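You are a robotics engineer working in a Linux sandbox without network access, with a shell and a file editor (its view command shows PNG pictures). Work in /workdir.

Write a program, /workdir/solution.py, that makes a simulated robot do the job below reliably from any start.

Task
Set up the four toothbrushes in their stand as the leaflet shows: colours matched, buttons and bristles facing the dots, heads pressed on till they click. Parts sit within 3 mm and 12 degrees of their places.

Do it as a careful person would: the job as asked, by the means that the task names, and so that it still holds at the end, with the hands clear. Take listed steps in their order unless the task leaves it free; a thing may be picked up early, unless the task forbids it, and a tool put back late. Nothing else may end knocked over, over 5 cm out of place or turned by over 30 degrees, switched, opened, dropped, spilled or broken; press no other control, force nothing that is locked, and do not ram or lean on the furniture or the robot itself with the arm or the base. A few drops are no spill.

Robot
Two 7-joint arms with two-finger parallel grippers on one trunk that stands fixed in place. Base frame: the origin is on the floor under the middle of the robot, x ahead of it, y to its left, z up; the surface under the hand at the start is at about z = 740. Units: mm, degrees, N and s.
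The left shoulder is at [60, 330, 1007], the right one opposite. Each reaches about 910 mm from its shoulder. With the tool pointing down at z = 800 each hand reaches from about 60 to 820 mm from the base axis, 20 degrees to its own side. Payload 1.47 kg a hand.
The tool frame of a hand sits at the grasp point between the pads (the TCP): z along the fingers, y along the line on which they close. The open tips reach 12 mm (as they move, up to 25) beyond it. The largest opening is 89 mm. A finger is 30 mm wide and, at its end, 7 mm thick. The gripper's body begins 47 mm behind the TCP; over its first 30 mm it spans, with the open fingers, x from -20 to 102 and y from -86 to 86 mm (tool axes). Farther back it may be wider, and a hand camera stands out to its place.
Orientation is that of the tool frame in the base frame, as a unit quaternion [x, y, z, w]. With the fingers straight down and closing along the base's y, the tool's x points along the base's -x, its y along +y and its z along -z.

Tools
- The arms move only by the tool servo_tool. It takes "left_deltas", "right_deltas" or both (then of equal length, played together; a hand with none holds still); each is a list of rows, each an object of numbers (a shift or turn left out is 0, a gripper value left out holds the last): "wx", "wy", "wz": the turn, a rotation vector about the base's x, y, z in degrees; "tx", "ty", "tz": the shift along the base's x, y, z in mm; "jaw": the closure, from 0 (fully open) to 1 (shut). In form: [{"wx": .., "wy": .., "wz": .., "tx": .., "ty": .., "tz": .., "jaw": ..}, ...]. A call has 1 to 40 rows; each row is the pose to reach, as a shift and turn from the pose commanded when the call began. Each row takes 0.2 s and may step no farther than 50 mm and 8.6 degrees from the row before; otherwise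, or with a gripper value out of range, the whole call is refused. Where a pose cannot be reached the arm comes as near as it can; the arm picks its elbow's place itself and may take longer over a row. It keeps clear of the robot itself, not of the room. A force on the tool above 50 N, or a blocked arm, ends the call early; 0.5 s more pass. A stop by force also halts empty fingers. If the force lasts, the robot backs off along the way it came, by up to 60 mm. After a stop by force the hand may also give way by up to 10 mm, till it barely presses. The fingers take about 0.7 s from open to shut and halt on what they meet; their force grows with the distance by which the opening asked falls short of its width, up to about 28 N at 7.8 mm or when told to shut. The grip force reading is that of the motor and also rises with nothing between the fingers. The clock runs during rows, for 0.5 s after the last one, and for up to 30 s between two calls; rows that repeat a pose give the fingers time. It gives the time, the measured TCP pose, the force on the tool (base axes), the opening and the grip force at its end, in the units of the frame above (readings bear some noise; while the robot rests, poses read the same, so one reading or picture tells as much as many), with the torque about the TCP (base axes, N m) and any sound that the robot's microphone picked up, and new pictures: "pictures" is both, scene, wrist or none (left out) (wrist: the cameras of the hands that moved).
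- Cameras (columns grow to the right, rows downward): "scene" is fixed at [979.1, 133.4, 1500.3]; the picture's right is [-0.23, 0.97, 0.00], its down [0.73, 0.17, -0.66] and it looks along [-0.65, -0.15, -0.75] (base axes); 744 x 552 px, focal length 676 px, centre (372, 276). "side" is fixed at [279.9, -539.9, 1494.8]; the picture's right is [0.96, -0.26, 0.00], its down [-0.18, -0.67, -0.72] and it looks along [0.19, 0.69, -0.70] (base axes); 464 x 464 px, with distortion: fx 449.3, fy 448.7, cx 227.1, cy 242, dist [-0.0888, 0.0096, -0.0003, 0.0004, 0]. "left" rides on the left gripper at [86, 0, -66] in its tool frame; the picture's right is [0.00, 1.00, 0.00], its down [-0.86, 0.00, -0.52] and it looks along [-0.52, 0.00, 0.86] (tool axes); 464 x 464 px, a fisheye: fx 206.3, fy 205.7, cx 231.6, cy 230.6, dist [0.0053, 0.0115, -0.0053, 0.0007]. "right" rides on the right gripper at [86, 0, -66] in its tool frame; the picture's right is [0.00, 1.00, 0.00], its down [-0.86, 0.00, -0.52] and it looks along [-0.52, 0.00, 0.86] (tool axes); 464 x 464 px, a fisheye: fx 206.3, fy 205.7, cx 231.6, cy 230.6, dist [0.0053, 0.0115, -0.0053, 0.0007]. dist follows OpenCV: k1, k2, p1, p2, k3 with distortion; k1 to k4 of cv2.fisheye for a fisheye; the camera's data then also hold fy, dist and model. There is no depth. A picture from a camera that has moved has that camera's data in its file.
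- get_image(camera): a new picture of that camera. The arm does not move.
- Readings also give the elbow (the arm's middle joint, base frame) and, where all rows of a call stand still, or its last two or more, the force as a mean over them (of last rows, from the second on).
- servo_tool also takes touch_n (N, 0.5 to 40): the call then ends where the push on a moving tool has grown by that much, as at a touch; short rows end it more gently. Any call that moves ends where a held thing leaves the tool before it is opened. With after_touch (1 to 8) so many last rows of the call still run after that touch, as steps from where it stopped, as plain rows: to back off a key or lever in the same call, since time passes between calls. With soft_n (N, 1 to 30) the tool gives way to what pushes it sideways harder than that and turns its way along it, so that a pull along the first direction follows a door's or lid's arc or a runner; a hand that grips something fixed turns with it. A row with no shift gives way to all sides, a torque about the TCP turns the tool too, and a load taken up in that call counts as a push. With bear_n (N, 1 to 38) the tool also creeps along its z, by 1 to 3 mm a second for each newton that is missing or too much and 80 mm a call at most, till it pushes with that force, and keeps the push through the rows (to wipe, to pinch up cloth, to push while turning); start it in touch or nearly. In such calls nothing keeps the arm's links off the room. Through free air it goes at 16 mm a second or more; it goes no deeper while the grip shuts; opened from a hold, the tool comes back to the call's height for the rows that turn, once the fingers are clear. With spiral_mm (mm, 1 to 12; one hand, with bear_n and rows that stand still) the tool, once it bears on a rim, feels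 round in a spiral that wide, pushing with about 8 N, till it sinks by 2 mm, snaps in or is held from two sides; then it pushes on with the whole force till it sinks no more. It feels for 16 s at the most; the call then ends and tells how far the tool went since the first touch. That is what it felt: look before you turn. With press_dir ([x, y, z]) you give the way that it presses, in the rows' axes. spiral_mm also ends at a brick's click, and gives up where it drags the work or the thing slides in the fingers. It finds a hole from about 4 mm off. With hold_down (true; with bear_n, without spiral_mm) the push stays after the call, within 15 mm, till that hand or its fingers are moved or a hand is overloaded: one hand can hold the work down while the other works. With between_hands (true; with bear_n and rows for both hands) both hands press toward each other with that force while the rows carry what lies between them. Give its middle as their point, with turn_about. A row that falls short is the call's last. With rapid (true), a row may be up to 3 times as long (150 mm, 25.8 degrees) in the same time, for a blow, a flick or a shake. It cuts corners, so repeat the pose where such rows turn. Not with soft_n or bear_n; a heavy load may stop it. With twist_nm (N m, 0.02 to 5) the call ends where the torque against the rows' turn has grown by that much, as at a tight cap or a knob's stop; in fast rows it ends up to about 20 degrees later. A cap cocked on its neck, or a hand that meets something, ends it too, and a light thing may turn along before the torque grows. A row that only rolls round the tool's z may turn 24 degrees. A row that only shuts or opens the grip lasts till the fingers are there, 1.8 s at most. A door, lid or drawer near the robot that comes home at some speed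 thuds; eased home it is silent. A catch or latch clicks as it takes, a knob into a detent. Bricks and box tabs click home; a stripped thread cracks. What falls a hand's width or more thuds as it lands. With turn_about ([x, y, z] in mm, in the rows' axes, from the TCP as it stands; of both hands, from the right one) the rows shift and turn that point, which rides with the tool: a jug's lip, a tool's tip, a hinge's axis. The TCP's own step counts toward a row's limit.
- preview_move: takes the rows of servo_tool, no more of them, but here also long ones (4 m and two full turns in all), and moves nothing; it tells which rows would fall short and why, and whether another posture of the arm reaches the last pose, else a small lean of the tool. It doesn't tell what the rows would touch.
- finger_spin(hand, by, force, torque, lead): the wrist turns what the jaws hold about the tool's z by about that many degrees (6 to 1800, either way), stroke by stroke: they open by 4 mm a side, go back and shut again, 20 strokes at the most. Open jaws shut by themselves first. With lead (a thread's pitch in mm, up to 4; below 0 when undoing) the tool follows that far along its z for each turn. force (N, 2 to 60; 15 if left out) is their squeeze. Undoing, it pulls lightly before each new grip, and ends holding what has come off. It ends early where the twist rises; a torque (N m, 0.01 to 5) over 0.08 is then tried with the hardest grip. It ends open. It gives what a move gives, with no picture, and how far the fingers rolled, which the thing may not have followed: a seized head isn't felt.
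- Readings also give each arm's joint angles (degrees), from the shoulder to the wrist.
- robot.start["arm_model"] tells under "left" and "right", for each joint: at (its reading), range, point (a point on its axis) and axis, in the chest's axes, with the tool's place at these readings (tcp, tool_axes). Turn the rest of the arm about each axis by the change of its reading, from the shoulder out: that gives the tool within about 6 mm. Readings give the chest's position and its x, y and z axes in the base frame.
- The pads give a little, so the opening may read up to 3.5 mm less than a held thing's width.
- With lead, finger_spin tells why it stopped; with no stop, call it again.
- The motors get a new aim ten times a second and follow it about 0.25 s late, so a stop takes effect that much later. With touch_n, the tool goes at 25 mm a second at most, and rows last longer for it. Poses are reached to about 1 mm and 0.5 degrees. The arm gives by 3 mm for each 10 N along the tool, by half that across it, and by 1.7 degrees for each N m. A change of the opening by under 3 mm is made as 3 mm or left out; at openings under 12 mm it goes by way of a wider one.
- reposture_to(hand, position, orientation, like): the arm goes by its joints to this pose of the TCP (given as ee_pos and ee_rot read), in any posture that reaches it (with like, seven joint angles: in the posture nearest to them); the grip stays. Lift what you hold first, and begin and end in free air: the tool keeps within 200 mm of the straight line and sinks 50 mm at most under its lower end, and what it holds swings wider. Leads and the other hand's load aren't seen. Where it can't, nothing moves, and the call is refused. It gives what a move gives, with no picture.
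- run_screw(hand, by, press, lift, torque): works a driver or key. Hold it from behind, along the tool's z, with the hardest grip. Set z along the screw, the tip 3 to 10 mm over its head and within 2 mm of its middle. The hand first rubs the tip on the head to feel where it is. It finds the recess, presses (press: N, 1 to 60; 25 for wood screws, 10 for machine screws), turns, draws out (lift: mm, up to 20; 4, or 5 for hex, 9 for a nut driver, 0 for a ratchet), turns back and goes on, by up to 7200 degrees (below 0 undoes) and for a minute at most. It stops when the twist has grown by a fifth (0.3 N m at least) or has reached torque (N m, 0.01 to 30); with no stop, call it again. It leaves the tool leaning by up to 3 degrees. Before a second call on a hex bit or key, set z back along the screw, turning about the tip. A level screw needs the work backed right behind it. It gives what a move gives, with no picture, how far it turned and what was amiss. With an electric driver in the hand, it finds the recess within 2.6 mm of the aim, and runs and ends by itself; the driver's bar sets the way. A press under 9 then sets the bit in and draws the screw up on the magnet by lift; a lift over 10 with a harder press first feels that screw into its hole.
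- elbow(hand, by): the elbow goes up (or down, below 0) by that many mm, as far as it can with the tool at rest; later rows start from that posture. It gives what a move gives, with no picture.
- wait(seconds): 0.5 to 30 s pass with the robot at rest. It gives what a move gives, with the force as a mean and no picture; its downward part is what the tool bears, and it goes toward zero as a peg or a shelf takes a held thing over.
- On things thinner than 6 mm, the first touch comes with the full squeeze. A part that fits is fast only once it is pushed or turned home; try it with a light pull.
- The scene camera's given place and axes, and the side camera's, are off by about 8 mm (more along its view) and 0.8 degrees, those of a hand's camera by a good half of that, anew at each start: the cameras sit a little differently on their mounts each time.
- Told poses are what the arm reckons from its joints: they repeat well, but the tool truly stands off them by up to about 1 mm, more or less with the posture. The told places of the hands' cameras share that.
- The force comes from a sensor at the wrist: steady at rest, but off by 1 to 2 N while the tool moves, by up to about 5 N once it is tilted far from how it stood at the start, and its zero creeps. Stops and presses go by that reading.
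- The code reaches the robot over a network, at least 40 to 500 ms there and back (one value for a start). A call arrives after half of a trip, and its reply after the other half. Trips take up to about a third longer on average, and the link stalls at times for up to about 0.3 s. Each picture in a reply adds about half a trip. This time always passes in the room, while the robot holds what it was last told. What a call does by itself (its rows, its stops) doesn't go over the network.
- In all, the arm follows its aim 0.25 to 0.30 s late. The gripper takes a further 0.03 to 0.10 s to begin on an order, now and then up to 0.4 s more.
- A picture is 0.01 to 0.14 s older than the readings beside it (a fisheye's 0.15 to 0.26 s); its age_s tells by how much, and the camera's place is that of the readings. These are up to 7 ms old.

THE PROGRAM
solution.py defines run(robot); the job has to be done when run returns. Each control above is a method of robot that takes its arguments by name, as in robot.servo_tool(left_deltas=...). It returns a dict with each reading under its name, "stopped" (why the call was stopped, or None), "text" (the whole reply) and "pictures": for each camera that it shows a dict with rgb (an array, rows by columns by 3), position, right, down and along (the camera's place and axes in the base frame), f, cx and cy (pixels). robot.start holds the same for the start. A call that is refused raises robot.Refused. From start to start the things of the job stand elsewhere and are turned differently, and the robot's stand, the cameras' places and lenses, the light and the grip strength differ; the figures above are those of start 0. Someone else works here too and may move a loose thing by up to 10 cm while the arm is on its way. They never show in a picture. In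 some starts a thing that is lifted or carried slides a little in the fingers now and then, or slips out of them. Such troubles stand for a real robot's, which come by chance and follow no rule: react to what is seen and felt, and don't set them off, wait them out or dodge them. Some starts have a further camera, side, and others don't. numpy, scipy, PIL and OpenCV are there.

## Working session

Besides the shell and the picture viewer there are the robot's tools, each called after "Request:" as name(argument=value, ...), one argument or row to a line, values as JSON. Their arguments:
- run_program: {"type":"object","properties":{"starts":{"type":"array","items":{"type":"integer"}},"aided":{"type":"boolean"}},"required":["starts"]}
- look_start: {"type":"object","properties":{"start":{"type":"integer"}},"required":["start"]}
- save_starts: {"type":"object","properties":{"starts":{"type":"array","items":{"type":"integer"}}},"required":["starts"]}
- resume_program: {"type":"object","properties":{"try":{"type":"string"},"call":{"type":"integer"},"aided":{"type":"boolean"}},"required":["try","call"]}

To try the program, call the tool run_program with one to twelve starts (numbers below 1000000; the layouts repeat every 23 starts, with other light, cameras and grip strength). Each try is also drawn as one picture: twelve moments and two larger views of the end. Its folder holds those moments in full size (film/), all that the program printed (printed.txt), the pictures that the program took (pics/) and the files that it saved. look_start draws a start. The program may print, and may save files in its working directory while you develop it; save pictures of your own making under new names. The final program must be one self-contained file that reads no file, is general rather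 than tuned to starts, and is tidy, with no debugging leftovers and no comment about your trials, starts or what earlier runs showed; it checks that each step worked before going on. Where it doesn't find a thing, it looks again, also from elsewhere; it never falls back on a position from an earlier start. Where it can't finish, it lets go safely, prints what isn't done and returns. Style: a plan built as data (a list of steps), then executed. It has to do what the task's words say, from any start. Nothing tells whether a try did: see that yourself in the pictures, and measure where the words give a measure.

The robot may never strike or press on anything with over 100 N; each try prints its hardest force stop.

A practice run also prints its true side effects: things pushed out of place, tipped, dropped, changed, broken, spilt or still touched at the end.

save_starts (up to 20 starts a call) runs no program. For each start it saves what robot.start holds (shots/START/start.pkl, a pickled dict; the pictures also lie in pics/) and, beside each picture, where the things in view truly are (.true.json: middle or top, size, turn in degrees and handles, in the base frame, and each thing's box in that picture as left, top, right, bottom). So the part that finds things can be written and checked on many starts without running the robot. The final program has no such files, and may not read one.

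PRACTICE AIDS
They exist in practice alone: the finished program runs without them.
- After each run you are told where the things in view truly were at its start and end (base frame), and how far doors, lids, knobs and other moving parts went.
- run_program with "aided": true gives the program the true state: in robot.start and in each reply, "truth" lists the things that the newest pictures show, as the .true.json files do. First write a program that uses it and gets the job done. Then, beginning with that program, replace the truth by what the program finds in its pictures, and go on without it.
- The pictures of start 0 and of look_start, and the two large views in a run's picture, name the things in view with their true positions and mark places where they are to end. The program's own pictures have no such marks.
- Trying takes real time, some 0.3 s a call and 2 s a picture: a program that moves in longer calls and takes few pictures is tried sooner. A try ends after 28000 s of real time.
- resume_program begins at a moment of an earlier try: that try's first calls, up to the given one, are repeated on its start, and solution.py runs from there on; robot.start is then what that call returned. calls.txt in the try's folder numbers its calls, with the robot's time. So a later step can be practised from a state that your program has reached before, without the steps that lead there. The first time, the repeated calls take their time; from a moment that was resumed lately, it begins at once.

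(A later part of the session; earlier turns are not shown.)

```bash
cd /workdir && cat src/d_search.py src/f_plan.py src/g_arm.py
```

```text
# ------------------------------------------------------------------- searching the work surface

class Evidence:
    """How strongly a set of views, taken together, shows a feature at points in the room."""

    def __init__(self, views, feature, hiding=lambda view: ()):
        self.layers = []
        for view in views:
            free = view.free(hiding(view))
            self.layers.append((view, np.dstack([feature(view.rgb) * free, free]).astype(np.float32)))

    def at(self, points):
        total = sum(view.sample(layer, points) for view, layer in self.layers)
        return total[..., 0] / np.maximum(total[..., 1], min(2, len(self.layers)))

    def on(self, frames, probes):
        """The feature at the probe points of each of many frames."""
        return self.at(np.einsum('nij,pj->npi', frames[:, :3, :3], probes) + frames[:, None, :3, 3])


def level_grid(zone, height, step):
    xs, ys = np.meshgrid(np.arange(*zone[0], step), np.arange(*zone[1], step))
    return np.dstack([xs, ys, np.full(xs.shape, height)])


def spots(evidence, zone, height, radius, count):
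    """The places on a level where the feature makes a spot of about that radius."""
    grid = level_grid(zone, height, 2)
    value = evidence.at(grid)
    value = blur(value, radius / 4) - blur(value, radius)
    peaks = (value >= cv2.dilate(value, np.ones((7, 7), np.uint8))) & (value > .02)
    return grid[peaks][np.argsort(-value[peaks])[:count]]


def spread_round(points, attitudes, step):
    """Frames at each point, in each attitude, turned about the vertical in steps."""
    turned = np.array([turn(Z * yaw) @ attitude for yaw in range(0, 360, step) for attitude in attitudes])
    frames = np.tile(turned, (len(points), 1, 1))
    frames[:, :3, 3] += np.repeat(points, len(turned), 0)
    return frames


def search_stand(views, zone, height, hiding=lambda view: (), colours=None):
    """The stand's rough pose and the colours of its dots, or None unless enough dots show.

    All four are needed to read the colours, three if those are known.
    """
    tints = [Evidence(views, printed(colour), hiding) for colour in COLOURS]
    seeds = np.vstack([spots(tint, zone, height, 7, 10) for tint in tints[:3]])
    if not len(seeds):
        return None
    frames = spread_round(seeds, [pose(-mark) for mark in DOTS], 2)
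    around = (DOTS[:, None] + [(0, 14, 0), (0, -14, 0), (-11, 0, 0)]).reshape(-1, 3)
    votes = np.array([tint.on(frames, DOTS) - tint.on(frames, around).reshape(-1, 4, 3).mean(-1) for tint in tints])
    orders = np.array([[*map(COLOURS.index, colours)]] if colours else [*itertools.permutations(range(4))])
    votes = votes.transpose(1, 0, 2)[:, orders, range(4)]
    light = Evidence(views, lambda rgb: rgb.min(-1))
    between = light.on(frames, (HOLES[1:] + HOLES[:-1]) / 2).mean(1) + 1
    holes = ramp(light.on(frames, HOLES) / between[:, None], .95, .75).mean(1)
    score = votes.mean(-1) + .5 * holes[:, None]
    best, order = np.unravel_index(score.argmax(), score.shape)
    if (votes[best, order] > .2).sum() < (3 if colours else 4) or score.max() < (.55 if colours else .7):
        return None
    return frames[best], [COLOURS[index] for index in orders[order]]


def candidates(part, views, zone, places, hiding):
    """Likely poses of a part, best first. places lists levels, each with the attitudes on it."""
    tint = Evidence(views, part.feature, hiding)
    white = Evidence(views, pale, hiding) if isinstance(part, Head) else None
    found = []
    for level, attitudes in places:
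        height = level + np.mean([apply(attitude, part.key)[2] for attitude in attitudes])
        seeds = spots(tint, zone, height, part.spot, 12)
        seeds[:, 2] = level
        for seed in seeds:
            frames = spread_round(seed[None], attitudes, 10)
            score = tint.on(frames, part.inside).mean(1) - np.max([tint.on(frames, p).mean(1) for p in part.outside], 0)
            if white:
                body = white.on(frames, on_axis(range(4, 75, 6))).mean(1) - white.on(frames, ovals((10, 40), 16)).mean(1)
                score = np.sqrt(max(score.max(), 0)) * (.5 + body)
            found.append((score.max(), frames[score.argmax()]))
    kept = []
    for score, frame in sorted(found, key=lambda item: -item[0]):
        if score > .1 and all(norm((apply(frame, part.key) - apply(other, part.key)) * (1, 1, 3)) > 15 for other in kept):
            kept.append(frame)
    return kept


def best_views(frame, part, views, hiding, count=3):
    """The views that show the most of a part at a pose, and the largest."""
    points, coloured = apply(frame, part.balls[:, :3]), apply(frame, part.inside)

    def worth(view):
        shown = view.sample(view.free(hiding(view)), points).mean()
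        colour = view.sample(part.feature(view.rgb).astype(np.float32), coloured).mean()
        return shown * (.3 + colour) / norm(view.camera[:3, 3] - points.mean(0))
    return sorted(views, key=worth)[-count:]


def identify(part, guess, views, hiding):
    """A part's fit from a rough place and any spin."""
    views = best_views(guess, part, views, hiding, 10)
    if isinstance(part, Head) and stands(guess):
        frame = round_tufts(part, guess, views[-4:], hiding)
    else:
        frame = fit_body(part, guess, views[-3:], 3, hiding)
        frame = best_spin(part, frame, views, hiding) if part.keyed else frame
    views = views[-3:] + [view for view in views[:-3] if part.front_in(frame, [view])][-2:]
    return fit_part(part, frame, views, 1.5, hiding)
# ---------------------------------------------------------------------------- reach and free room

UPPER_ARM, FOREARM, FOREARM_BEND, WRIST_BACK, WRIST_ASIDE = 297.7, 351.2, 12.75, 247, 76
BOARD = 752                                 # the rough height of the work board
TIP = 25                                    # how far nearly shut fingers reach beyond the TCP


def posture(tools, shoulder):
    """The arm's stretch and its wrist's bend, twist and roll at tool poses, with the elbow up."""
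    x, y, z, tcp = np.moveaxis(tools[..., :3, :], -1, 0)
    flange = forearm = tcp - WRIST_BACK * z - shoulder
    for _ in range(4):
        aside = unit(dot(forearm, z)[..., None] * z - forearm)
        wrist = flange + WRIST_ASIDE * aside
        stretch, along, left = norm(wrist, axis=-1), unit(wrist), unit(np.cross(Z, wrist))
        cosine = (FOREARM ** 2 + stretch ** 2 - UPPER_ARM ** 2) / (2 * FOREARM * stretch)
        drop = (np.arccos(np.clip(cosine, -1, 1)) + np.radians(FOREARM_BEND))[..., None]
        forearm = along * np.cos(drop) - np.cross(along, left) * np.sin(drop)
    bend, twist = np.degrees(np.arccos(np.clip([dot(forearm, z), dot(unit(np.cross(forearm, z)), left)], -1, 1)))
    roll = np.degrees(np.arctan2(dot(aside, y) * np.sign(shoulder[1]), dot(aside, x))) % 360
    return stretch, bend, twist, roll


def strain(tools, arm, rolling=True):
    """How near tool poses come to the arm's limits: 0 at ease, 1 at a limit."""
    stretch, bend, twist, roll = posture(tools, arm.shoulder)
    return np.max([0 * roll, (stretch - 570) / 60, (340 - stretch) / 60, (50 - bend) / 25, (bend - 125) / 25,
                   (twist - 50) / 40, rolling * (abs(roll - 165) - 125) / 30], 0)


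def placed(frame, balls):
    """Balls (x, y, z, radius) carried along by a frame."""
    return np.c_[apply(frame, balls[:, :3]), balls[:, 3]]


class Room:
    """What the gripper has to keep clear of: balls, a floor, and a slope that rises beyond far."""

    def __init__(self, balls, floor, far):
        self.balls, self.floor, self.far = balls, floor, far

    def hides(self, eye, point):
        """Whether anything stands between a camera and a point on the face of a part."""
        line = np.linspace(eye, point + 25 * unit(eye - point), 20)
        return (norm(line[:, None] - self.balls[:, :3], axis=-1) < self.balls[:, 3] + 5).any()

    def clearance(self, tools, gap, load=None):
        """The least distance of the gripper and its load (balls) from things, and from the floor."""
        boxes = gripper_boxes(gap)
        tcps = tools[:, :3, 3]
        balls = self.balls[norm(self.balls[:, None, :2] - tcps[:, :2], axis=-1).min(1) < 220]
        balls = np.vstack([balls, (0, 0, 0, 0)])
        local = ((balls[:, :3] - tcps[:, None]) @ tools[:, :3, :3]).astype(np.float32)
        apart = [norm(local - np.clip(local, low, high), axis=-1) for low, high in boxes.astype(np.float32)]
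        own = np.c_[np.vstack([box(*zip(*corners)) for corners in boxes]), np.zeros(8 * len(boxes))]
        if load is not None:
            apart += [norm(local - ball[:3], axis=-1) - ball[3] for ball in load]
            own = np.vstack([own, load])
        points = own[:, :3] @ tools[:, :3, :3].transpose(0, 2, 1) + tcps[:, None]
        slope = .8 * (self.far - points[..., 0]) + .6 * (points[..., 2] - BOARD) - own[:, 3]
        things = np.minimum((np.min(apart, 0) - balls[:, 3]).min(1), slope.min(1))
        return things, (points[..., 2] - self.floor - own[:, 3]).min(1)


# ------------------------------------------------------------------------------ choosing grasps

TILTS = np.arange(-56, 57, 8)
# tool: its pose in the part's frame; goal: where the part goes; final: whether that is its seat
Grasp = namedtuple('Grasp', 'cost arm spin hold tool goal final')


@functools.cache
def holds(kind):
    """The ways to hold a part, as tool poses before any spin about its axis, and their costs.

    The pads stay parallel to the axis. The fingers' end crosses it at an edge height, so far
    off the middle of their width, and the tool may tilt about the line on which they close.
    """
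    tools, costs = [], []
    for tilt, (rank, edge), offset in itertools.product(TILTS, enumerate(kind.edges), (0, -6, 6)):
        edge += kind.edge_rise * abs(tilt)
        tools.append(pose(Z * edge) @ turn(Y * tilt) @ turn(X * 180) @ pose((offset, 0, -TIP)))
        costs.append(abs(tilt) / 12 + (tilt / 24) ** 4 + abs(offset) / 6 + .6 * rank)
    return np.array(tools), np.array(costs)


def stances(part, frame, arm, room, gap):
    """The cost of each spin and hold for a hand that comes straight down on a part's pose."""
    shapes, costs = holds(type(part))
    tools = frame @ np.array([turn(Z * spin) for spin in SPINS])[:, None] @ shapes
    effort = np.maximum(strain(tools, arm), strain(pose(Z * part.rise) @ tools, arm))
    possible = (effort < 1) & (abs(tools[..., 2, 1]) < .2) & (tools[..., 2, 2] < -.5)
    cost = np.full(effort.shape, np.inf)
    if possible.any():
        things, floor = room.clearance(tools[possible], gap)
        cost[possible] = np.where((things > 1) & (floor > .5), 16 * ramp(things, 15, 0) ** 3 + ramp(floor, 3, 0), np.inf)
    return cost + 4 * effort ** 2 + costs


def best_grasp(part, goal, taking, giving, final=True):
    """The cheapest grasp, from each arm's stances at the part and at its goal."""
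    apart = abs(wrap(SPINS[:, None] - SPINS))
    pairing = np.where(apart == 0, part.spin_costs, np.inf) if part.keyed else apart / 180
    grasps = []
    for arm in taking:
        cost = taking[arm][:, None] + giving[arm] + pairing[..., None]
        take, give, hold = np.unravel_index(cost.argmin(), cost.shape)
        grasps.append(Grasp(cost.min(), arm, take, hold, turn(Z * SPINS[take]) @ holds(type(part))[0][hold],
                            goal @ turn(Z * (SPINS[give] - SPINS[take])), final))
    return min(grasps, key=lambda grasp: grasp.cost)


def choose_grasp(part, taking, seat, arms, room, rests):
    """The grasp by which a part gets to its seat, given the stances in which it can be taken.

    Where no single grasp serves, it leads to one of the resting places, turned as needed.
    """
    giving = {arm: stances(part, seat, arm, room, part.release) for arm in arms}
    best = best_grasp(part, seat, taking, giving)
    for rest in rests() if best.cost > 60 else ():
        passing = {arm: stances(part, rest, arm, room, part.opening) for arm in arms}
        for index, spin in enumerate(SPINS if part.keyed else [0]):
            turned = {arm: np.roll(cost, -index, 0) for arm, cost in passing.items()}
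            first = best_grasp(part, rest @ turn(Z * spin), taking, turned, final=False)
            cost = first.cost + best_grasp(part, seat, turned, giving).cost + 20
            if cost < best.cost:
                best = first._replace(cost=cost)
    return best


# -------------------------------------------------------------------------------- choosing ways

DOWN = turn(Y * 180)
MARGIN = 20                                 # kept free on the way across


def as_stance(tool):
    """A tool pose as position, swing away from straight down (two numbers) and heading."""
    axis = np.cross(-Z, tool[:3, 2])
    swing = unit(axis) * np.degrees(np.arccos(np.clip(-tool[2, 2], -1, 1)))
    return np.r_[tool[:3, 3], swing[:2], yaw_of(turn(-swing) @ tool @ DOWN)]


def as_tools(stances):
    tools = np.tile(np.eye(4), (len(stances), 1, 1))
    swing = Rotation.from_rotvec(np.c_[stances[:, 3:5], 0 * stances[:, 5]], degrees=True)
    heading = Rotation.from_rotvec(np.outer(stances[:, 5], Z), degrees=True)
    tools[:, :3, :3], tools[:, :3, 3] = (swing * heading).as_matrix() @ DOWN[:3, :3], stances[:, :3]
    return tools


def through(corners, stride):
    """Tool poses along straight legs between stances, a stride or 8 degrees apart at most."""
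    legs = []
    for first, last in zip(corners, corners[1:]):
        change = last - first
        count = np.ceil(max(norm(change[:3]) / stride, (norm(change[3:5]) + abs(change[5])) / 8, 1e-3))
        legs.append(np.linspace(first, last, int(count) + 1)[1:])
    return as_tools(np.vstack(legs))


def choose_way(arm, goal, room, gap, load):
    """Corners of the lowest clear way to a tool pose (up, across, down), after how far it lacks room.

    High up the arm reaches less far, so the tool may have to swing outward on the way.
    """
    first, last = as_stance(arm.aim), as_stance(goal)

    def raised(stance, height, ease):
        outward = unit(np.cross(stance[:3] - arm.shoulder, Z))
        return np.r_[stance[:2], max(height, stance[2]), stance[3:5] + ease * outward[:2], stance[5]]

    def spare(tools):
        things, floor = room.clearance(tools, gap, load)
        return np.minimum(things, floor - 10).min()

    def fault(corners):
        legs = [through(leg, 20) for leg in zip(corners, corners[1:])]
        effort = strain(np.vstack(legs), arm, rolling=False).max()
        if effort > allowed:
            return 1000 + effort
        return max(0, *(margin - spare(leg) for margin, leg in zip(margins, legs)))

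    allowed = max(1.15, strain(np.array([arm.aim, goal]), arm, rolling=False).max() + .05)
    margins = min(MARGIN, spare(arm.aim[None]) - 1), MARGIN, min(MARGIN, spare(goal[None]) - 1)
    unwinding = arm.sign * (posture(goal, arm.shoulder)[3] - arm.roll)
    last[5] = first[5] + unwinding + wrap(last[5] - first[5] - unwinding)
    best = np.inf, None
    for rise, ease in sorted(itertools.product(range(0, 260, 20), (0, 12, 24, 36)), key=lambda way: way[0] + 3 * way[1]):
        height = min(first[2], last[2]) + rise
        corners = [first, raised(first, height, ease), raised(last, height, ease), last]
        best = min(best, (fault(corners), corners), key=lambda item: item[0])
        if best[0] == 0:
            break
    return best
# ---------------------------------------------------------------------------------------- an arm

ARM_STIFFNESS = 1.3                         # N for each mm by which the aim lies beyond the tool
TOOL_GIVE = .03                             # mm for each N that the readings don't show
LOOKING_GAP = 50                            # the fingers' gap for a close look between them


class Arm:
    """Moves one arm and keeps track of its readings and of what it holds."""

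    def __init__(self, robot, side):
        self.robot, self.side, self.eye = robot, side, Eye(robot.start, side)
        self.shoulder = np.add(robot.start['chest position'], robot.start['arm_model'][side]['point'][1])
        self.sign = np.sign(self.shoulder[1])
        self.home = upright((400, 430 * self.sign, 1060), 70 * self.sign) @ DOWN
        self.load = self.grip = None        # the part in the hand, and its pose in the tool frame
        self.held_gap = 0                   # the gap at which it was taken
        self.clicked = False
        self.read(robot.start)
        self.aim = self.tool

    def read(self, reading):
        self.reading, self.tool = reading, tool_pose(reading, self.side)
        self.gap, self.force = reading[self.side + '_finger_gap'], np.array(reading[self.side + '_wrist_force'])
        self.joints, self.elbow = reading[self.side + '_joint angles'], np.array(reading[self.side + '_elbow'])
        self.roll = self.joints[6] + 180
        self.clicked |= any(sound in str(reading.get('heard')) for sound in ('snap', 'click'))

    @property
    def held(self):
        """The pose of the part in the hand."""
        return self.tool @ self.grip

    @property
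    def slack(self):
        return self.reading[self.side + '_gripper_force'] < 3 or 'left the tool' in self.reading['text']

    @property
    def twisted(self):
        """Whether the shoulder has wound itself toward the ends of its joints."""
        return max(abs(self.joints[0]), abs(self.joints[2])) > 120

    def rows(self, tools, gap=None):
        jaw = {} if gap is None else dict(jaw=float(np.clip(1 - gap / FULL_GAP, 0, 1)))
        changes = [np.r_[tool[:3, 3] - self.aim[:3, 3], rotvec(tool @ inv(self.aim))] for tool in tools]
        return [dict(zip(('tx', 'ty', 'tz', 'wx', 'wy', 'wz'), change.tolist()), **jaw) for change in changes]

    def follow(self, tools, gap=None, rest=0, look=False, touch=None):
        """Pass through tool poses and rest for some rows. Tells whether a touch ended the move."""
        tools = [*tools] + [tools[-1]] * rest
        while tools:
            count = 40 if sum(norm(rotvec(b @ inv(a))) for a, b in zip([self.aim] + tools, tools)) < 170 else 20
            batch, tools = tools[:count], tools[count:]
            options = {self.side + '_deltas': self.rows(batch, gap)}
            if touch:
                options['touch_n'] = touch
            if look and not tools:
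                options['pictures'] = 'wrist'
            self.read(self.robot.servo_tool(**options))
            stopped = self.reading['stopped']
            short = differ(self.tool, batch[-1], 3 + norm(self.force), 3 + norm(self.force) / 5)
            self.aim = self.tool if stopped or short else batch[-1]
            if self.load and (self.slack or abs(self.gap - self.held_gap) > 2.2):
                raise Slip(f'the {self.load} has slipped in the fingers')
            if stopped and touch:
                return True
            if stopped or differ(self.aim, batch[-1], 8, 5):
                raise Blocked(f'the {self.side} arm did not get through')
        return False

    def tighten(self):
        """Shut the fingers anew after a slip. Tells whether they still have the part."""
        load, self.load = self.load, None
        for _ in range(4):
            self.follow([self.aim], gap=0, rest=3)
            if not self.slack:
                break
        if self.gap > 2.5:
            self.load, self.held_gap = load, self.gap
        return self.load is not None

    def move(self, goal, stride=30, **options):
        """Go straight to a nearby pose."""
        first, last = as_stance(self.aim), as_stance(goal)
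        last[5] = first[5] + wrap(last[5] - first[5])
        return self.follow(through([first, last], stride), **options)

    def shift(self, change, **options):
        return self.move(pose(change) @ self.aim, **options)

    def raise_elbow(self):
        """Keep the elbow up, where the planning takes it to be."""
        left = unit(np.cross(Z, apply(self.tool, -WRIST_BACK * Z) - self.shoulder))
        for _ in range(4):
            height = self.elbow[2]
            if abs((self.elbow - self.shoulder) @ left) > 75:
                self.read(self.robot.elbow(hand=self.side, by=100))
                self.aim = self.tool
            if self.elbow[2] < height + 1:
                break

    def untwist(self):
        """Take the posture that has the same elbow and the shoulder turned the other way."""
        swing, lift, twist, *rest = self.joints
        self.read(self.robot.reposture_to(hand=self.side, position=self.reading[self.side + '_ee_pos'],
                                          orientation=self.reading[self.side + '_ee_rot'],
                                          like=[wrap(swing + 180), -lift, wrap(twist + 180), *rest]))
        self.aim = self.tool

    def travel(self, goal, room, gap=None, look=False):
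        """Go to a pose by a clear way."""
        self.raise_elbow()
        load = placed(self.grip, self.load.balls) if self.load else None
        corners = choose_way(self, goal, room, max(self.gap, gap or 0), load)[1]
        legs = [through(leg, 42) for leg in zip(corners, corners[1:]) if norm(leg[1] - leg[0]) > .01]
        self.follow([tool for leg in legs for tool in (*leg, leg[-1])] + [goal], gap, rest=2 * look, look=look)
        return self.view() if look else None

    def view(self):
        view = View(self.reading, self.eye)
        if self.load:
            view.held = [apply(view.tool @ self.grip, outline(self.load.pieces))]
        return view

    def home_in(self, goal, heights):
        """Come down in stages over a pose of the tool, making up for the arm's lag.

        The last stage is the only one that should end at a touch. Tells whether one did.
        """
        lag = (self.aim - self.tool)[:3, 3] * (1, 1, 0)
        for height in heights:
            if self.move(pose(lag + Z * height) @ goal, stride=3, touch=3):
                return True
            lag = lag + (goal - self.tool)[:3, 3] * (.8, .8, 0)
        return False

    def press(self, limit, depth):
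        """Push straight down till something clicks, that force is met or that depth; then ease off."""
        start, idle, drift = self.tool, self.force[2], np.zeros(3)
        with contextlib.suppress(Blocked):
            for _ in range(20):
                missing = limit + idle - self.force[2]
                if self.clicked or missing < 0 or start[2, 3] - self.tool[2, 3] > depth:
                    break
                error = (start - self.tool)[:3, 3] * (1, 1, 0)
                drift = .7 * drift + .4 * error
                self.shift(error * .8 + drift - Z * np.clip(missing / ARM_STIFFNESS + .5, 1, 4), stride=2)
        with contextlib.suppress(Blocked):
            self.move(pose(self.tool[:3, 3] + Z * max(0, self.force[2] - idle) * TOOL_GIVE, self.aim[:3, :3]), stride=12)

    def vantage(self, point, roll, offset, room):
        """A reachable, clear pose that has a point at about that offset in the tool frame."""
        outward = unit((point - self.shoulder) * (1, 1, 0))
        facing = upright(point, np.degrees(np.arctan2(outward[1], outward[0])) + roll * self.sign) @ DOWN
        tool = facing @ pose(np.multiply(offset, (-1, -self.sign, -1)))
        shifts = sorted(itertools.product(range(-200, 400, 20), range(0, 160, 20)), key=lambda s: abs(s[0]) + s[1])
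        tools = np.array([pose(Z * up - outward * back) @ tool for back, up in shifts])
        good = (strain(tools, self) < .9) & (room.clearance(tools, FULL_GAP)[0] > 25)
        return tools[good.argmax()]

    def aimed_at(self, point, offsets, side, tilts):
        """Poses that have a point at one of the offsets in the tool frame, and their costs.

        They are cheap if they are upright, easily reached and have the camera on a given side;
        the longer that vector, the more it counts.
        """
        outward = unit(np.cross(point - self.shoulder, Z))
        tools = np.array([pose(point) @ turn(outward * tilt) @ turn(Z * spin) @ DOWN for tilt in tilts for spin in SPINS])
        tools = (tools[:, None] @ np.array([pose(-np.array(offset)) for offset in offsets])).reshape(-1, 4, 4)
        sights = (tools @ self.eye.mount)[:, :3, 3] - point
        effort, roll = strain(tools, self), posture(tools, self.shoulder)[3]
        cost = 2 * effort ** 2 + abs(roll - self.roll) / 360 - unit(sights) @ side
        return tools, np.where(effort < 1, cost + (1 + tools[:, 2, 2]) * 10, np.inf)

    def viewpoint(self, point, lookout, room):
        """A reachable, clear pose with the camera about that far from a point and seeing it, and its cost."""
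        offsets = box(range(-120, 91, 30), [0], (10, 35, 60, 95, 130, 170))
        offsets = offsets[offsets @ (1, 0, .5) > -50]
        tools, cost = self.aimed_at(point, offsets, 22 * unit(lookout), range(0, 37, 12))
        cost += 2 * abs(norm((tools @ self.eye.mount)[:, :3, 3] - point, axis=1) / norm(lookout) - 1)
        for chunk in np.array_split(np.argsort(cost), 60):
            things, floor = room.clearance(tools[chunk], max(self.gap, LOOKING_GAP))
            for index in chunk[(things > 25) & (floor > 60)]:
                if not room.hides((tools[index] @ self.eye.mount)[:3, 3], point):
                    return tools[index], cost[index]
        return None, np.inf
```

```bash
cd /workdir && cat src/e_calib.py src/h_scene.py
```

```text
# ------------------------------------------------------------------ calibrating a hand's camera

def dot_sightings(view, stand, colours):
    """Where a view shows the middles of the dots: (colour, pixel) pairs."""
    sightings = []
    for mark, colour in zip(DOTS, colours):
        guess = stand @ pose(mark)
        if view.sample(view.free(), apply(guess, oval(0, 11))).min() > .9:
            found = fit([Piece(COLOURED, oval(0, DOT_RADIUS))], printed(colour),
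                        guess, [view], (5, 5, 0, 0, 0, 0))
            if found.match > .5:
                sightings.append((colour, view.project(found.pose[:3, 3])))
    return sightings


def finger_sightings(view):
    """Where a view shows the two fingertips: (point in the room, pixel) pairs."""
    def dark(rgb):
        value = blur(rgb.max(-1), .6)
        return ramp(value / np.percentile(value, 85), .6, .35)

    sightings = []
    for side in (1, -1):
        finger = [Piece(COLOURED, box((-30, 0), (2.2 * side, 7.75 * side), (-36, 0))),
                  Piece(COLOURED, box((-29.4, -.6), (0, 3 * side), (-36, -1.65))),
                  Piece(COLOURED, box((-24.15, -5.85), (7 * side, 13.6 * side), (-36, -12))),
                  Piece(UNSURE, box((0, 1), (-14 * side, 24 * side), (-50, -23)), X),
                  Piece(UNSURE, box((-31, 0), (-side, 20 * side), (-50, -32)), X)]
        tip = view.tool @ pose((15, side * view.gap / 2, tip_reach(view.gap)))
        found = fit(finger, dark, tip, [view], (0, 6, 8, 0, 0, 0), hiding=None, stages=(4, 4, 3, 2, 1, .5, 0, 0, 0))
        if found.match > .7:
            sightings.append((tip[:3, 3], view.project(found.pose[:3, 3])))
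    return sightings


def calibrate(eye, views, stand, colours, zone):
    """Find the camera's pose on the tool and its colour cast from views of the stand's dots.

    Gives the stand's pose, or None if the views don't agree on it.
    """
    def errors(values):
        eye.mount = eye.told @ pose(values[:3]) @ turn(values[3:6])
        place = stand @ upright(values[6:9], values[9])
        misses = [(view.project(apply(place, mark)) - pixel) / .4 for view, mark, pixel in dots]
        misses += [(view.project(tip) - pixel) / .3 for view, tip, pixel in tips]
        return np.r_[np.ravel(misses), values[:3] / 6, values[3:6], values[6:] / 30]

    values = np.zeros(10)
    rough = [search_stand([view], zone, stand[2, 3]) for view in views]
    for _ in range(2):
        tips = [(view, *sighting) for view in views for sighting in finger_sightings(view)]
        dots = [(view, DOTS[colours.index(colour)], pixel) for view, found in zip(views, rough) if found
                for colour, pixel in dot_sightings(view, *found)]
        values = least_squares(errors, values, loss='soft_l1').x
        misses = abs(errors(values))
        rough = [(stand @ upright(values[6:9], values[9]), colours)] * len(views)
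    if len(dots) < 12 or len(tips) < 4 or np.median(misses) > 1:
        return None
    stand = rough[0][0]
    white = np.median([view.sample(view.rgb, apply(stand, mark - 14 * X + 20 * Y)) for view, mark, _ in dots], 0)
    eye.gain *= white.mean() / white
    return stand


# ----------------------------------------------------------------------------- what stands where

ZONE = ((280, 900), (-460, 460))            # the part of the table that is searched, in x and y


class Scene:
    """The stand and the parts, as last seen. A part in a hand, or a lost one, has no pose."""

    def __init__(self, stand, colours):
        self.stand, self.colours = stand, colours
        self.board = stand[2, 3] - STAND_SIZE[2]
        self.parts = [kind(colour) for kind in (Handle, Ring) for colour in colours] + [Head('teal') for _ in colours]
        self.supplied = np.zeros((0, 3))    # where the parts stood at first
        self.pegs = np.zeros((0, 4))        # balls for the pegs that the rings and heads stood on
        self.far = 0                        # beyond this, the leaflet may stand

    def known(self, *but):
        return [part for part in self.parts if part.pose is not None and part not in but]

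    def in_slot(self, slot, kind=Part):
        return [part for part in self.parts if part.slot == slot and isinstance(part, kind)]

    def room(self, *but):
        pegs = [peg for peg in self.pegs if all(part.pose is None or norm(peg[:2] - part.pose[:2, 3]) > 8 for part in but)]
        balls = np.vstack([placed(self.stand, STAND_BALLS), *pegs] + [placed(p.pose, p.balls) for p in self.known(*but)])
        self.far = max(self.far, balls[:, 0].max() + 35)
        return Room(balls, self.board, self.far)

    def seat(self, part, slot):
        """The pose in which a part belongs: in a hole, or on the handle that stands there."""
        seat = self.stand @ pose(HOLES[slot] + Z * part.seat)
        if not isinstance(part, Handle):
            seat[:3, 3] = apply(self.in_slot(slot, Handle)[0].pose, Z * (part.seat - Handle.seat))
        return seat

    def rests(self, part):
        """Free places on the board, amid the other things, where a part can be set down."""
        balls = np.vstack([self.room(part).balls, self.pegs])
        grid = level_grid(ZONE, self.board, 15).reshape(-1, 3)
        border = cv2.convexHull(self.supplied[:, :2].astype(np.float32))
        grid = grid[[cv2.pointPolygonTest(border, tuple(point[:2]), True) > 0 for point in grid]]
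        free = (norm(grid[:, None, :2] - balls[:, :2], axis=-1) - balls[:, 3]).min(1)
        rests = []
        for point in grid[np.argsort(-free)][:max(1, (free > 30).sum())]:
            if all(norm(point - rest[:3, 3]) > 70 for rest in rests):
                rests.append(upright(point, 180))
        return rests[:5]

    def hiding(self, point, *but, stand=True):
        """For each view, the bodies that may hide a point; with no point, all of them."""
        bodies = [apply(part.pose, outline(part.pieces)) for part in self.known(*but)]
        bodies += [apply(self.stand, block) for block in STAND_BLOCKS if stand]

        def nearer(view):
            eye = view.camera[:2, 3]
            reach = np.inf if point is None else norm(point[:2] - eye)
            return [body for body in bodies if norm(body.mean(0)[:2] - eye) < reach] + view.held
        return nearer

    def find_supplied(self, views):
        for part in self.parts:
            self.find(part, views, [(self.board + part.perch, [resting(part.key, pose(), 0)])])
        self.supplied = np.array([self.stand[:3, 3]] + [part.pose[:3, 3] for part in self.known()])
        self.pegs = np.array([(*part.pose[:2, 3], self.board + 9, 8) for part in self.known()
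                              if not isinstance(part, Handle)]).reshape(-1, 4)

    def find_fallen(self, part, views):
        """Search the views for a part, standing or lying, on the board or beside it."""
        standing, table = [resting(part.key, pose(), 0)], self.board - BOARD_HEIGHT
        places = [(level, standing) for level in {self.board + part.perch, self.board, table}]
        return self.find(part, views, places + [(level, part.lying) for level in (self.board, table)], 6)

    def find(self, part, views, places, tries=4):
        """Search the views for a part. places lists levels, each with the attitudes on it."""
        fits = []
        for guess in candidates(part, views, ZONE, places, self.hiding(None, part, stand=isinstance(part, Ring)))[:tries]:
            found = identify(part, guess, views, self.hiding(guess[:3, 3], part))
            taken = any(norm(apply(found.pose, part.key) - apply(other.pose, other.key)) < 12 for other in self.known())
            if found.match > part.least_match and found.sharp > .45 and not taken:
                fits.append(found)
                if len(places) == 1:
                    break
        if fits:
            part.pose = max(fits, key=lambda found: found.match + found.sharp).pose
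        return bool(fits)

    def round_about(self, part):
        """For each view, the bodies that may hide a part."""
        if part.slot is not None:
            return self.hiding(part.pose[:3, 3], *self.in_slot(part.slot), stand=False)
        return self.hiding(apply(part.pose, part.key), part)

    def measure(self, part, views, rough=False):
        """Refine a part's pose from close by. Tells whether it shows there."""
        hiding = self.round_about(part)
        guess = fit_body(part, part.pose, views, 4, hiding) if rough else part.pose
        found = fit_part(part, guess, views, 2, hiding)
        there = part.shows(found, views) and norm((found.pose - part.pose)[:3, 3]) < 10
        if there:
            part.pose = found.pose
        return there

    def measure_front(self, part, view):
        """Refine a part's pose, finding anew how it is turned if need be. Tells whether its front shows."""
        def front_shows():
            button, below = Evidence([view], part.feature).at(apply(part.pose, [BUTTON, BUTTON - 14 * Z]))
            return part.front_in(part.pose, [view]) and (isinstance(part, Head) or below - button > .4)

        there = self.measure(part, [view], rough=part.slot is None)
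        if there and front_shows():
            return True
        if not there and part.slot is None:
            part.lose()
            raise Mishap(f'the {part} is not where it was')
        part.pose = best_spin(part, part.pose, [view], self.round_about(part))
        if part.front_in(part.pose, [view]) and self.measure(part, [view]) and front_shows():
            return True
        away = (part.pose - view.camera)[:2, 3]
        part.pose = upright(part.pose[:3, 3], np.degrees(np.arctan2(away[1], away[0])) + 50)
        return False

    def measure_stand(self, views, guess=None):
        """Refine the stand's pose from close by; what is in it moves along. Tells whether it is there."""
        guess = self.stand if guess is None else guess
        found = fit(STAND_TOP, printed(*COLOURS), guess, views, (2, 2, .7, 0, 0, 1),
                    self.hiding(None, stand=False), (2, 1, .5, 0, 0, 0))
        there = found.match > .55 and not differ(found.pose, guess, 8, 4)
        if there:
            for part in self.known():
                if part.slot is not None:
                    part.pose = found.pose @ inv(self.stand) @ part.pose
            self.stand = found.pose
        return there

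    def find_stand(self, views):
        """Search the views for the stand, where it was and round about."""
        if self.measure_stand(views):
            return True
        zone = self.stand[:2, 3:] + (-220, 220)
        found = search_stand(views, zone, self.stand[2, 3], lambda view: view.held, self.colours)
        return bool(found) and norm((found[0] - self.stand)[:3, 3]) < 130 and self.measure_stand(views, found[0])

    def measure_handle(self, slot, views):
        """Refine the place of a handle in the stand. Tells whether it is there."""
        handle = self.in_slot(slot, Handle)[0]
        pieces = RINGED_HANDLE if self.in_slot(slot, Ring) else SEATED_HANDLE
        hiding = self.hiding(handle.pose[:3, 3], *self.in_slot(slot), stand=False)
        found = fit(pieces, handle.feature, handle.pose, views, (2, 2, .7, 0, 0, 0), hiding, (1.5, 1, .5, 0, 0, 0))
        there = handle.shows(found, views) and not differ(found.pose, self.seat(handle, slot), 7, 25)
        if there:
            handle.pose = found.pose
        return there

    def ring_shows(self, ring, view):
        """Whether a view from the side shows a ring's colour in place of the white of the collar."""
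        if not self.measure_handle(ring.slot, [view]):
            return False
        collar = self.seat(ring, ring.slot)[:3, 3] + 3.5 * Z
        toward = unit((view.camera[:3, 3] - collar) * (1, 1, 0))
        return Evidence([view], ring.feature).at(np.array([collar + 5.8 * toward]))[0] > .7
```

```bash
cd /workdir && cat src/i_job.py
```

```text
# --------------------------------------------------------------------------------------- the job

Step = namedtuple('Step', 'action kind slot')
ATTEMPTS, TAPS, CLICK_FORCE, ASKEW = 8, 14, 45, 6
OVERVIEWS = [(600, 0), (650, -100), (560, 120), (700, 0)]
# how far toward the arm's own side of the stand to look, the wrist's roll, where the tool frame
# has that point, and the gap of the fingers
SURVEY = [(0, 30, (-190, 0, 190), 89), (0, 60, (-20, -50, 165), 89), (0, 170, (50, -30, 160), 15),
          (0, 100, (20, 40, 170), 45), (170, 25, (-130, 0, 170), 89)]
SEARCH = [(40, (-60, 0, 200)), (40, (-40, 110, 200)), (130, (0, -60, 200))]


def make_plan(scene):
    """Handles, rings, heads; each from the far end of the row, so the hands work toward the robot."""
    slots = np.argsort(-apply(scene.stand, HOLES)[:, 0]).tolist()
    stages = [(Handle, ['put']), (Ring, ['put']), (Head, ['put', 'face', 'click'])]
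    return [Step(action, kind, slot) for kind, actions in stages for slot in slots for action in actions]


class Job:
    def __init__(self, robot):
        self.robot, self.arms = robot, [Arm(robot, side) for side in ('left', 'right')]
        self.arm, self.scene = self.arms[0], None
        self.grasp = self.origin = None     # how the part in the hand was taken, and from where

    # ---- looking round

    def room(self, wary=False):
        """The known things; to be wary of unknown ones, with a floor at the height of a handle."""
        room = self.scene.room() if self.scene else Room(np.zeros((0, 4)), BOARD, 800)
        if wary or not self.scene:
            room.floor += SHAFT_TOP
        return room

    def use(self, arm):
        """Work with one arm; the other waits at its side."""
        for other in self.arms:
            if (other is not arm or other.twisted) and differ(other.aim, other.home, 5, 5):
                other.travel(other.home, self.room(wary=True))
            if other.twisted:
                other.untwist()
        self.arm = arm or self.arm
        return arm

    def look_at(self, point, roll, offset, gap=None):
        arm, room = self.arm, self.room(wary=True)
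        return arm.travel(arm.vantage(np.array(point, float), roll, offset, room), room, gap, look=True)

    def look_from(self, point, lookout):
        """A view of a point from about that far off it, by the hand that gets it best."""
        room = self.room()
        options = {arm: arm.viewpoint(point, lookout, room) for arm in self.arms}
        arm = min(options, key=lambda arm: options[arm][1] + .7 * (arm is not self.arm))
        if np.isinf(options[arm][1]):
            raise Mishap('neither camera gets there')
        return self.use(arm).travel(options[arm][0], room, LOOKING_GAP, look=True)

    def first_sight(self):
        """The stand's rough pose and its colours."""
        height = BOARD + STAND_SIZE[2]
        for arm, place in itertools.product(self.arms, OVERVIEWS):
            self.use(arm)
            found = search_stand([self.look_at((*place, height), 40, (0, 0, 270), FULL_GAP)], ZONE, height)
            if found:
                return found
        raise Mishap('the stand is not to be seen')

    def survey(self):
        """Find the stand, calibrate both cameras on it and find the parts."""
        stand, colours = self.first_sight()
        views = []
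        for arm in self.arms:
            self.use(arm)
            for _ in range(3):
                own = [self.look_at(stand[:3, 3] + Y * aside * arm.sign, *vantage) for aside, *vantage in SURVEY]
                fitted = calibrate(arm.eye, own, stand, colours, ZONE)
                found = fitted is not None and search_stand(own, ZONE, fitted[2, 3])
                if found:
                    break
                stand, colours = search_stand(own[-2:], ZONE, stand[2, 3]) or (stand, colours)
            else:
                raise Mishap(f'the {arm.side} camera cannot be calibrated')
            stand, colours = found
            views += own
        self.scene = Scene(stand, colours)
        self.scene.measure_stand(own[1:4])
        self.scene.find_supplied(views)

    def look_at_front(self, part, ahead=115, above=95):
        return self.look_from(apply(part.pose, part.front), ahead * part.pose[:3, 0] + above * Z)

    def read_front(self, part):
        """Look at an upright part from its front, to know how it is turned. Tells whether that shows."""
        return any(self.scene.measure_front(part, self.look_at_front(part)) for _ in range(3))

    def confirm(self, part):
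        """Look whether a part is in its slot; if not, it counts as lost."""
        scene, side = self.scene, 130 * self.scene.stand[:3, 0] + 65 * Z
        if isinstance(part, Head):
            there = self.read_front(part)
        elif isinstance(part, Ring):
            there = scene.ring_shows(part, self.look_from(apply(part.pose, part.key), side))
        else:
            there = scene.measure_handle(part.slot, [self.look_from(apply(part.pose, BUTTON), side)])
        if not there:
            part.lose()
        return there

    def search(self, part, slot):
        """Look for a part where it was last, then all over the board, with either hand."""
        scene, last_seen = self.scene, part.last_seen
        seat = pose(Z * np.mean(part.stops)) @ scene.seat(part, slot)
        if norm(last_seen[:2] - seat[:2, 3]) < 15:
            part.pose, part.slot, part.done = seat, slot, {'put'}
            if self.confirm(part):
                return
        part.sought = True
        middle = scene.supplied.mean(0)
        for point in [last_seen] + [middle + shift for shift in (0 * X, -170 * Y, 170 * Y, -150 * X)]:
            point = np.r_[point[:2], scene.board]
            self.use(min(self.arms, key=lambda arm: norm(point - arm.shoulder) - 90 * (arm is self.arm)))
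            if scene.find_fallen(part, [self.look_at(point, *vantage, FULL_GAP) for vantage in SEARCH]):
                return

    def find_stand(self):
        """Find the stand again, with whatever is in the hand."""
        views = []
        for vantage in SEARCH:
            views.append(self.look_at(self.scene.stand[:3, 3], *vantage))
            if self.scene.find_stand(views):
                return
        raise Mishap('the stand is not to be seen')

    def doubt_slot(self, slot):
        """After a surprise at a slot, find the stand again and forget what no longer shows there."""
        if self.arm.load:
            self.put_aside()
        self.find_stand()
        any(self.confirm(part) for part in reversed(self.scene.in_slot(slot)))

    # ---- taking a part

    def choose(self, part, slot, taking=None):
        scene = self.scene
        room = scene.room(part, *scene.in_slot(slot))
        if taking is None:
            round_part = scene.room(part)
            round_part.floor = part.lowest(part.pose) - part.perch * (part.pose[2, 3] > scene.board + 4 and stands(part.pose))
            taking = {arm: stances(part, part.pose, arm, round_part, part.opening) + (arm is not self.arm)
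                      for arm in self.arms}
        return choose_grasp(part, taking, scene.seat(part, slot), self.arms, room, lambda: scene.rests(part))

    def pick_part(self, step):
        """The loose part for a step, if one is needed; of the heads, the one that is easiest to bring."""
        loose = [part for part in self.scene.parts if isinstance(part, step.kind) and part.slot is None
                 and (step.kind is Head or part.colour == self.scene.colours[step.slot])]
        for part in loose:
            if part.pose is None and not (part.sought and any(other.pose is not None for other in loose)):
                self.search(part, step.slot)
            if part.slot is not None:
                return None
        seen = [part for part in loose if part.pose is not None]
        if not seen:
            raise Mishap(f'the {loose[0]} is not to be seen')
        return min(seen, key=lambda part: self.choose(part, step.slot).cost) if len(seen) > 1 else seen[0]

    def close_on(self, part, grasp):
        """Come down on a part, measuring it on the way, and shut the fingers on it."""
        def check(condition, trouble):
            if not condition:
                part.lose()
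                raise Mishap(f'the {part} {trouble}')

        scene, arm = self.scene, self.use(grasp.arm)
        views = [arm.travel(pose(Z * part.rise) @ part.pose @ grasp.tool, self.room(), part.opening, look=True)]
        check(scene.measure(part, views, rough=part.slot is None), 'is not where it was')
        goal = part.pose @ grasp.tool
        arm.move(pose(Z * (part.rise - 8)) @ goal)
        if arm.move(goal, stride=5, touch=6, rest=2, look=True):
            check((arm.tool - goal)[2, 3] < 3, 'cannot be got at')
            arm.move(pose(Z * .7) @ arm.tool, rest=2, look=True)
            grasp = grasp._replace(tool=inv(part.pose) @ pose(Z * (arm.tool - goal)[2, 3]) @ goal)
        check(scene.measure(part, views + [arm.view()]), 'is not between the fingers')
        miss = apply(inv(arm.tool), apply(part.pose, grasp.tool[:3, 3])) * (.5, 1, .5)
        if norm(miss) > .6:
            arm.shift(arm.tool[:3, :3] @ miss)
        arm.follow([arm.aim], gap=0, rest=2)
        check(.72 * part.width < arm.gap < 1.15 * part.width, 'has not been caught')
        grip = inv(arm.tool) @ part.pose
        grip[1, 3] -= apply(grip, Z * part.edges[0])[1]
        arm.load, arm.grip, arm.held_gap = part, grip, arm.gap
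        self.grasp, self.origin = grasp._replace(tool=inv(grip)), part.pose
        part.lose()

    def take(self, part, slot):
        if part.keyed and stands(part.pose) and not self.read_front(part):
            part.lose()
            raise Mishap(f'the front of the {part} does not show')
        grasp = self.choose(part, slot)
        if np.isinf(grasp.cost):
            part.lose()
            raise Mishap(f'no grasp brings the {part} to its place')
        self.close_on(part, grasp)
        self.arm.shift(Z * (part.lead + 10), stride=15)

    # ---- putting it in its place

    def measure_grip(self, view):
        """Find how the part lies in the hand now, starting from how it was taken."""
        arm, part = self.arm, self.arm.load
        pivot = turn(Z * SPINS[self.grasp.spin]) @ pose(Z * (part.edges[0] + 5))
        found = fit(part.pieces, part.feature, view.tool @ inv(self.grasp.tool), [view], part.play_in_hand,
                    stages=(1.5, .7, .4, 0, 0, 0), pivot=pivot)
        arm.grip = inv(view.tool) @ found.pose
        view.held = [apply(found.pose, outline(part.pieces))]

    def line_up(self, part, slot):
        """Bring the held part over its seat, measuring both on the way. Gives the seat's pose."""
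        arm, scene = self.arm, self.scene
        spin = turn(Z * wrap(yaw_of(self.grasp.goal) - yaw_of(scene.stand)))
        views = []
        for height in (32, 10):
            over = pose(Z * (part.lead + height)) @ scene.seat(part, slot) @ spin @ inv(arm.grip)
            if views:
                arm.move(over, stride=12, rest=2, look=True)
            else:
                arm.travel(over, self.room(), look=True)
            views.append(arm.view())
            self.measure_grip(views[-1])
            if not (scene.measure_stand(views) if isinstance(part, Handle) else scene.measure_handle(slot, views)):
                before = scene.stand
                arm.shift(Z * 20)
                self.find_stand()
                if not differ(scene.stand, before, 4, 2):
                    self.doubt_slot(slot)
                raise Mishap(f'the seat of the {part} is not where it was')
        return scene.seat(part, slot) @ spin

    def feel_in(self, part, seat):
        """Lower the held part till it is past the rim; after a miss, try the likeliest place left.

        The camera judges worst along its sight, so the height of a miss tells which way the part is off.
        """
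        arm = self.arm
        offsets = level_grid(((-4, 4.1), (-4, 4.1)), 0, .2)
        sight = unit((arm.tool @ arm.eye.mount - seat)[:3, 3] * (1, 1, 0))
        untried, misses = 1, []
        for _ in range(TAPS):
            ahead = np.clip(.7 * (max(misses) - part.rim + .4), -2.5, 2.5) if misses else 0
            chance = untried * (1 + ((offsets @ sight - ahead) / 1.1) ** 2 + (offsets @ np.cross(Z, sight) / .7) ** 2) ** -2.5
            best = offsets.reshape(-1, 3)[blur(chance, part.play / .4).argmax()]
            arm.home_in(pose(best) @ seat @ inv(arm.grip), (part.rim + 5, part.rim + 2.5, -3))
            landed = (arm.held - seat)[:3, 3]
            if landed[2] < part.rim - 3.5:
                if landed[2] > part.stops[0] + 2:
                    arm.press(part.push, landed[2] - (part.stops[0] or -3))
                if (arm.held - seat)[2, 3] < part.stops[0] + 4.5:
                    return True
            untried = untried * (.03 + ramp(norm(offsets - landed * (1, 1, 0), axis=-1) / part.play, .7, 1.3))
            misses.append(landed[2])
            arm.shift(Z * (part.rim + 6 - (arm.held - seat)[2, 3]))
        return False

    def let_go(self):
        """Open the fingers a little and draw them off upward."""
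        arm, part = self.arm, self.arm.load
        part.pose, arm.load = upright(arm.held[:3, 3], yaw_of(arm.held)), None
        arm.follow([arm.aim], gap=arm.held_gap + part.release - part.width, rest=1)
        arm.shift(Z * part.rise, stride=20, rest=2, look=True)
        return arm.view()

    def set_down(self, rest):
        """Lower the held part onto a place till it stands."""
        arm = self.arm
        if differ(arm.held, pose(Z * (arm.held - rest)[2, 3]) @ rest, 5, 10):
            arm.travel(pose(Z * 30) @ rest @ inv(arm.grip), self.room())
        with contextlib.suppress(Slip):
            arm.move(pose(Z * -45) @ rest @ inv(arm.grip), stride=3, touch=2)
        arm.grip = inv(arm.tool) @ rest
        self.let_go()

    def as_held(self):
        """Stances in which only the present grasp is possible."""
        cost = np.full((len(SPINS), len(holds(type(self.arm.load))[1])), np.inf)
        cost[self.grasp.spin, self.grasp.hold] = 0
        return {self.arm: cost}

    def put_aside(self):
        """Stand the held part on a free place on the board."""
        arm, part, room = self.arm, self.arm.load, self.scene.room()
        rests = [rest @ turn(Z * spin) for rest in self.scene.rests(part) for spin in (0, 45, -45, 90, -90, 180)]
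        grasps = [best_grasp(part, rest, self.as_held(), {arm: stances(part, rest, arm, room, part.opening)})
                  for rest in rests]
        self.set_down(min(grasps, key=lambda grasp: grasp.cost).goal)

    def give(self, slot):
        arm, part, scene = self.arm, self.arm.load, self.scene
        grasp = self.choose(part, slot, self.as_held())
        if np.isinf(grasp.cost):
            return self.put_aside()
        self.grasp = grasp._replace(tool=self.grasp.tool)
        if not grasp.final:
            return self.set_down(grasp.goal)
        seat = self.line_up(part, slot)
        arm.clicked = False
        if not self.feel_in(part, seat):
            arm.shift(Z * (part.lead - part.rim + 10))
            self.put_aside()
            raise Mishap(f'the {part} does not go on')
        view = self.let_go()
        part.slot, part.done = slot, {'put', 'click'} if arm.clicked else {'put'}
        if not isinstance(part, Head) and not scene.measure_handle(slot, [view]):
            self.doubt_slot(slot)

    # ---- the steps

    def put(self, step):
        """Bring a loose part to its slot."""
        if not self.arm.load and (part := self.pick_part(step)):
            self.take(part, step.slot)
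        if self.arm.load:
            self.give(step.slot)

    def face(self, step):
        """See that a head's bristles face the dots; if not, twist it on its shaft.

        The handle turns along until its hole stops it, so the twist goes that much too far and back.
        """
        scene = self.scene
        head = scene.in_slot(step.slot, Head)[0]
        if not self.confirm(head):
            return self.doubt_slot(step.slot)
        close_up = self.look_at_front(head, 58, 54)
        for _ in range(2):
            scene.measure(head, [close_up])
        askew = wrap(yaw_of(head.pose) - yaw_of(scene.stand))
        if abs(askew) < ASKEW or 'click' in head.done:
            return head.done.add('face')
        spins = [-askew - HOLE_PLAY * np.sign(askew), -askew]
        room = scene.room(*scene.in_slot(step.slot))
        ends = [{arm: stances(head, head.pose @ turn(Z * spin), arm, room, head.opening) for arm in self.arms}
                for spin in (0, spins[0])]
        grasp = best_grasp(head, head.pose, *ends)
        if np.isinf(grasp.cost):
            raise Mishap(f'no grasp turns the {head}')
        self.close_on(head, grasp)
        start = self.arm.aim @ self.arm.grip
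        for spin in spins:
            self.arm.move(start @ turn(Z * spin) @ inv(self.arm.grip), rest=1)
        self.let_go()
        head.slot, head.done = step.slot, {'put'}

    def click(self, step):
        """Press a head home with the tips of the shut fingers."""
        scene = self.scene
        head = scene.in_slot(step.slot, Head)[0]
        tip, options = Z * tip_reach(0), []
        for arm in self.arms:
            tools, cost = arm.aimed_at(apply(head.pose, Z * (HEAD_HEIGHT + 15)), [tip], 3 * head.pose[:3, 0], range(0, 25, 3))
            cost += 40 * (1 + tools[:, 2, 2]) + 1.5 * (arm is not self.arm)
            options.append((cost.min(), arm, tools[cost.argmin()]))
        _, arm, over = min(options, key=lambda option: option[0])
        there = scene.measure(head, [self.use(arm).travel(over, self.room(), head.opening, look=True)])
        arm.follow([arm.aim], gap=0, rest=1)
        arm.clicked = False
        if there and arm.home_in(pose(apply(head.pose, Z * HEAD_HEIGHT), over[:3, :3]) @ pose(-tip), (8, 4, -6)):
            arm.press(CLICK_FORCE, head.rim)
            head.pose[2, 3] = apply(arm.tool, tip)[2] - HEAD_HEIGHT
            if arm.clicked or (head.pose - scene.seat(head, step.slot))[2, 3] < 1.5:
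                head.done.add('click')
        arm.shift(Z * 20, stride=10)
        if 'click' not in head.done:
            head.done.discard('face')
            raise Mishap(f'the {head} has not clicked')

    def is_done(self, step):
        return any(step.action in part.done for part in self.scene.in_slot(step.slot, step.kind))

    def recover(self, mishap):
        """After a mishap, free the hand of a part that has slipped and lift it clear."""
        arm, part = self.arm, self.arm.load
        if part and isinstance(mishap, Slip):
            part.last_seen = arm.held[:3, 3]
            if arm.tighten():
                arm.grip = arm.grip @ pose(-Z * (part.lead + 10))
                if norm(part.last_seen[:2] - self.origin[:2, 3]) < 5:
                    self.set_down(self.origin)
                else:
                    self.put_aside()
        if not arm.load and 2.5 < arm.gap < 30:
            arm.follow([arm.aim], gap=36)
        if self.room().clearance(arm.tool[None], arm.gap)[0][0] < 25 or arm.tool[2, 3] < BOARD + 100:
            arm.shift(Z * 60, stride=15)

    def attempt(self, action, *details):
        """Do something, and recover if it goes wrong."""
        for _ in range(3):
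            try:
                return action(*details)
            except (Mishap, self.robot.Refused) as mishap:
                print(mishap)
                action, details = self.recover, [mishap]

    def carry_out(self, plan):
        """Always take the first step that is still open. One that keeps failing ends its slot."""
        attempts, given_up = dict.fromkeys(plan, 0), set()
        while step := next((step for step in plan if step.slot not in given_up and not self.is_done(step)), None):
            attempts[step] += 1
            if attempts[step] <= ATTEMPTS:
                self.attempt(getattr(self, step.action), step)
                continue
            given_up.add(step.slot)
            if self.arm.load:
                self.attempt(self.put_aside)
            if self.arm.load:
                return


def run(robot):
    job = Job(robot)
    for _ in range(3):
        if not job.scene:
            job.attempt(job.survey)
    plan = make_plan(job.scene) if job.scene else []
    job.carry_out(plan)
    job.attempt(job.use, None)
    if not plan:
        print('not done: anything, as the stand was not found')
    for step in plan:
        if not job.is_done(step):
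            print('not done:', step.action, step.kind.__name__.lower(), job.scene.colours[step.slot])
```

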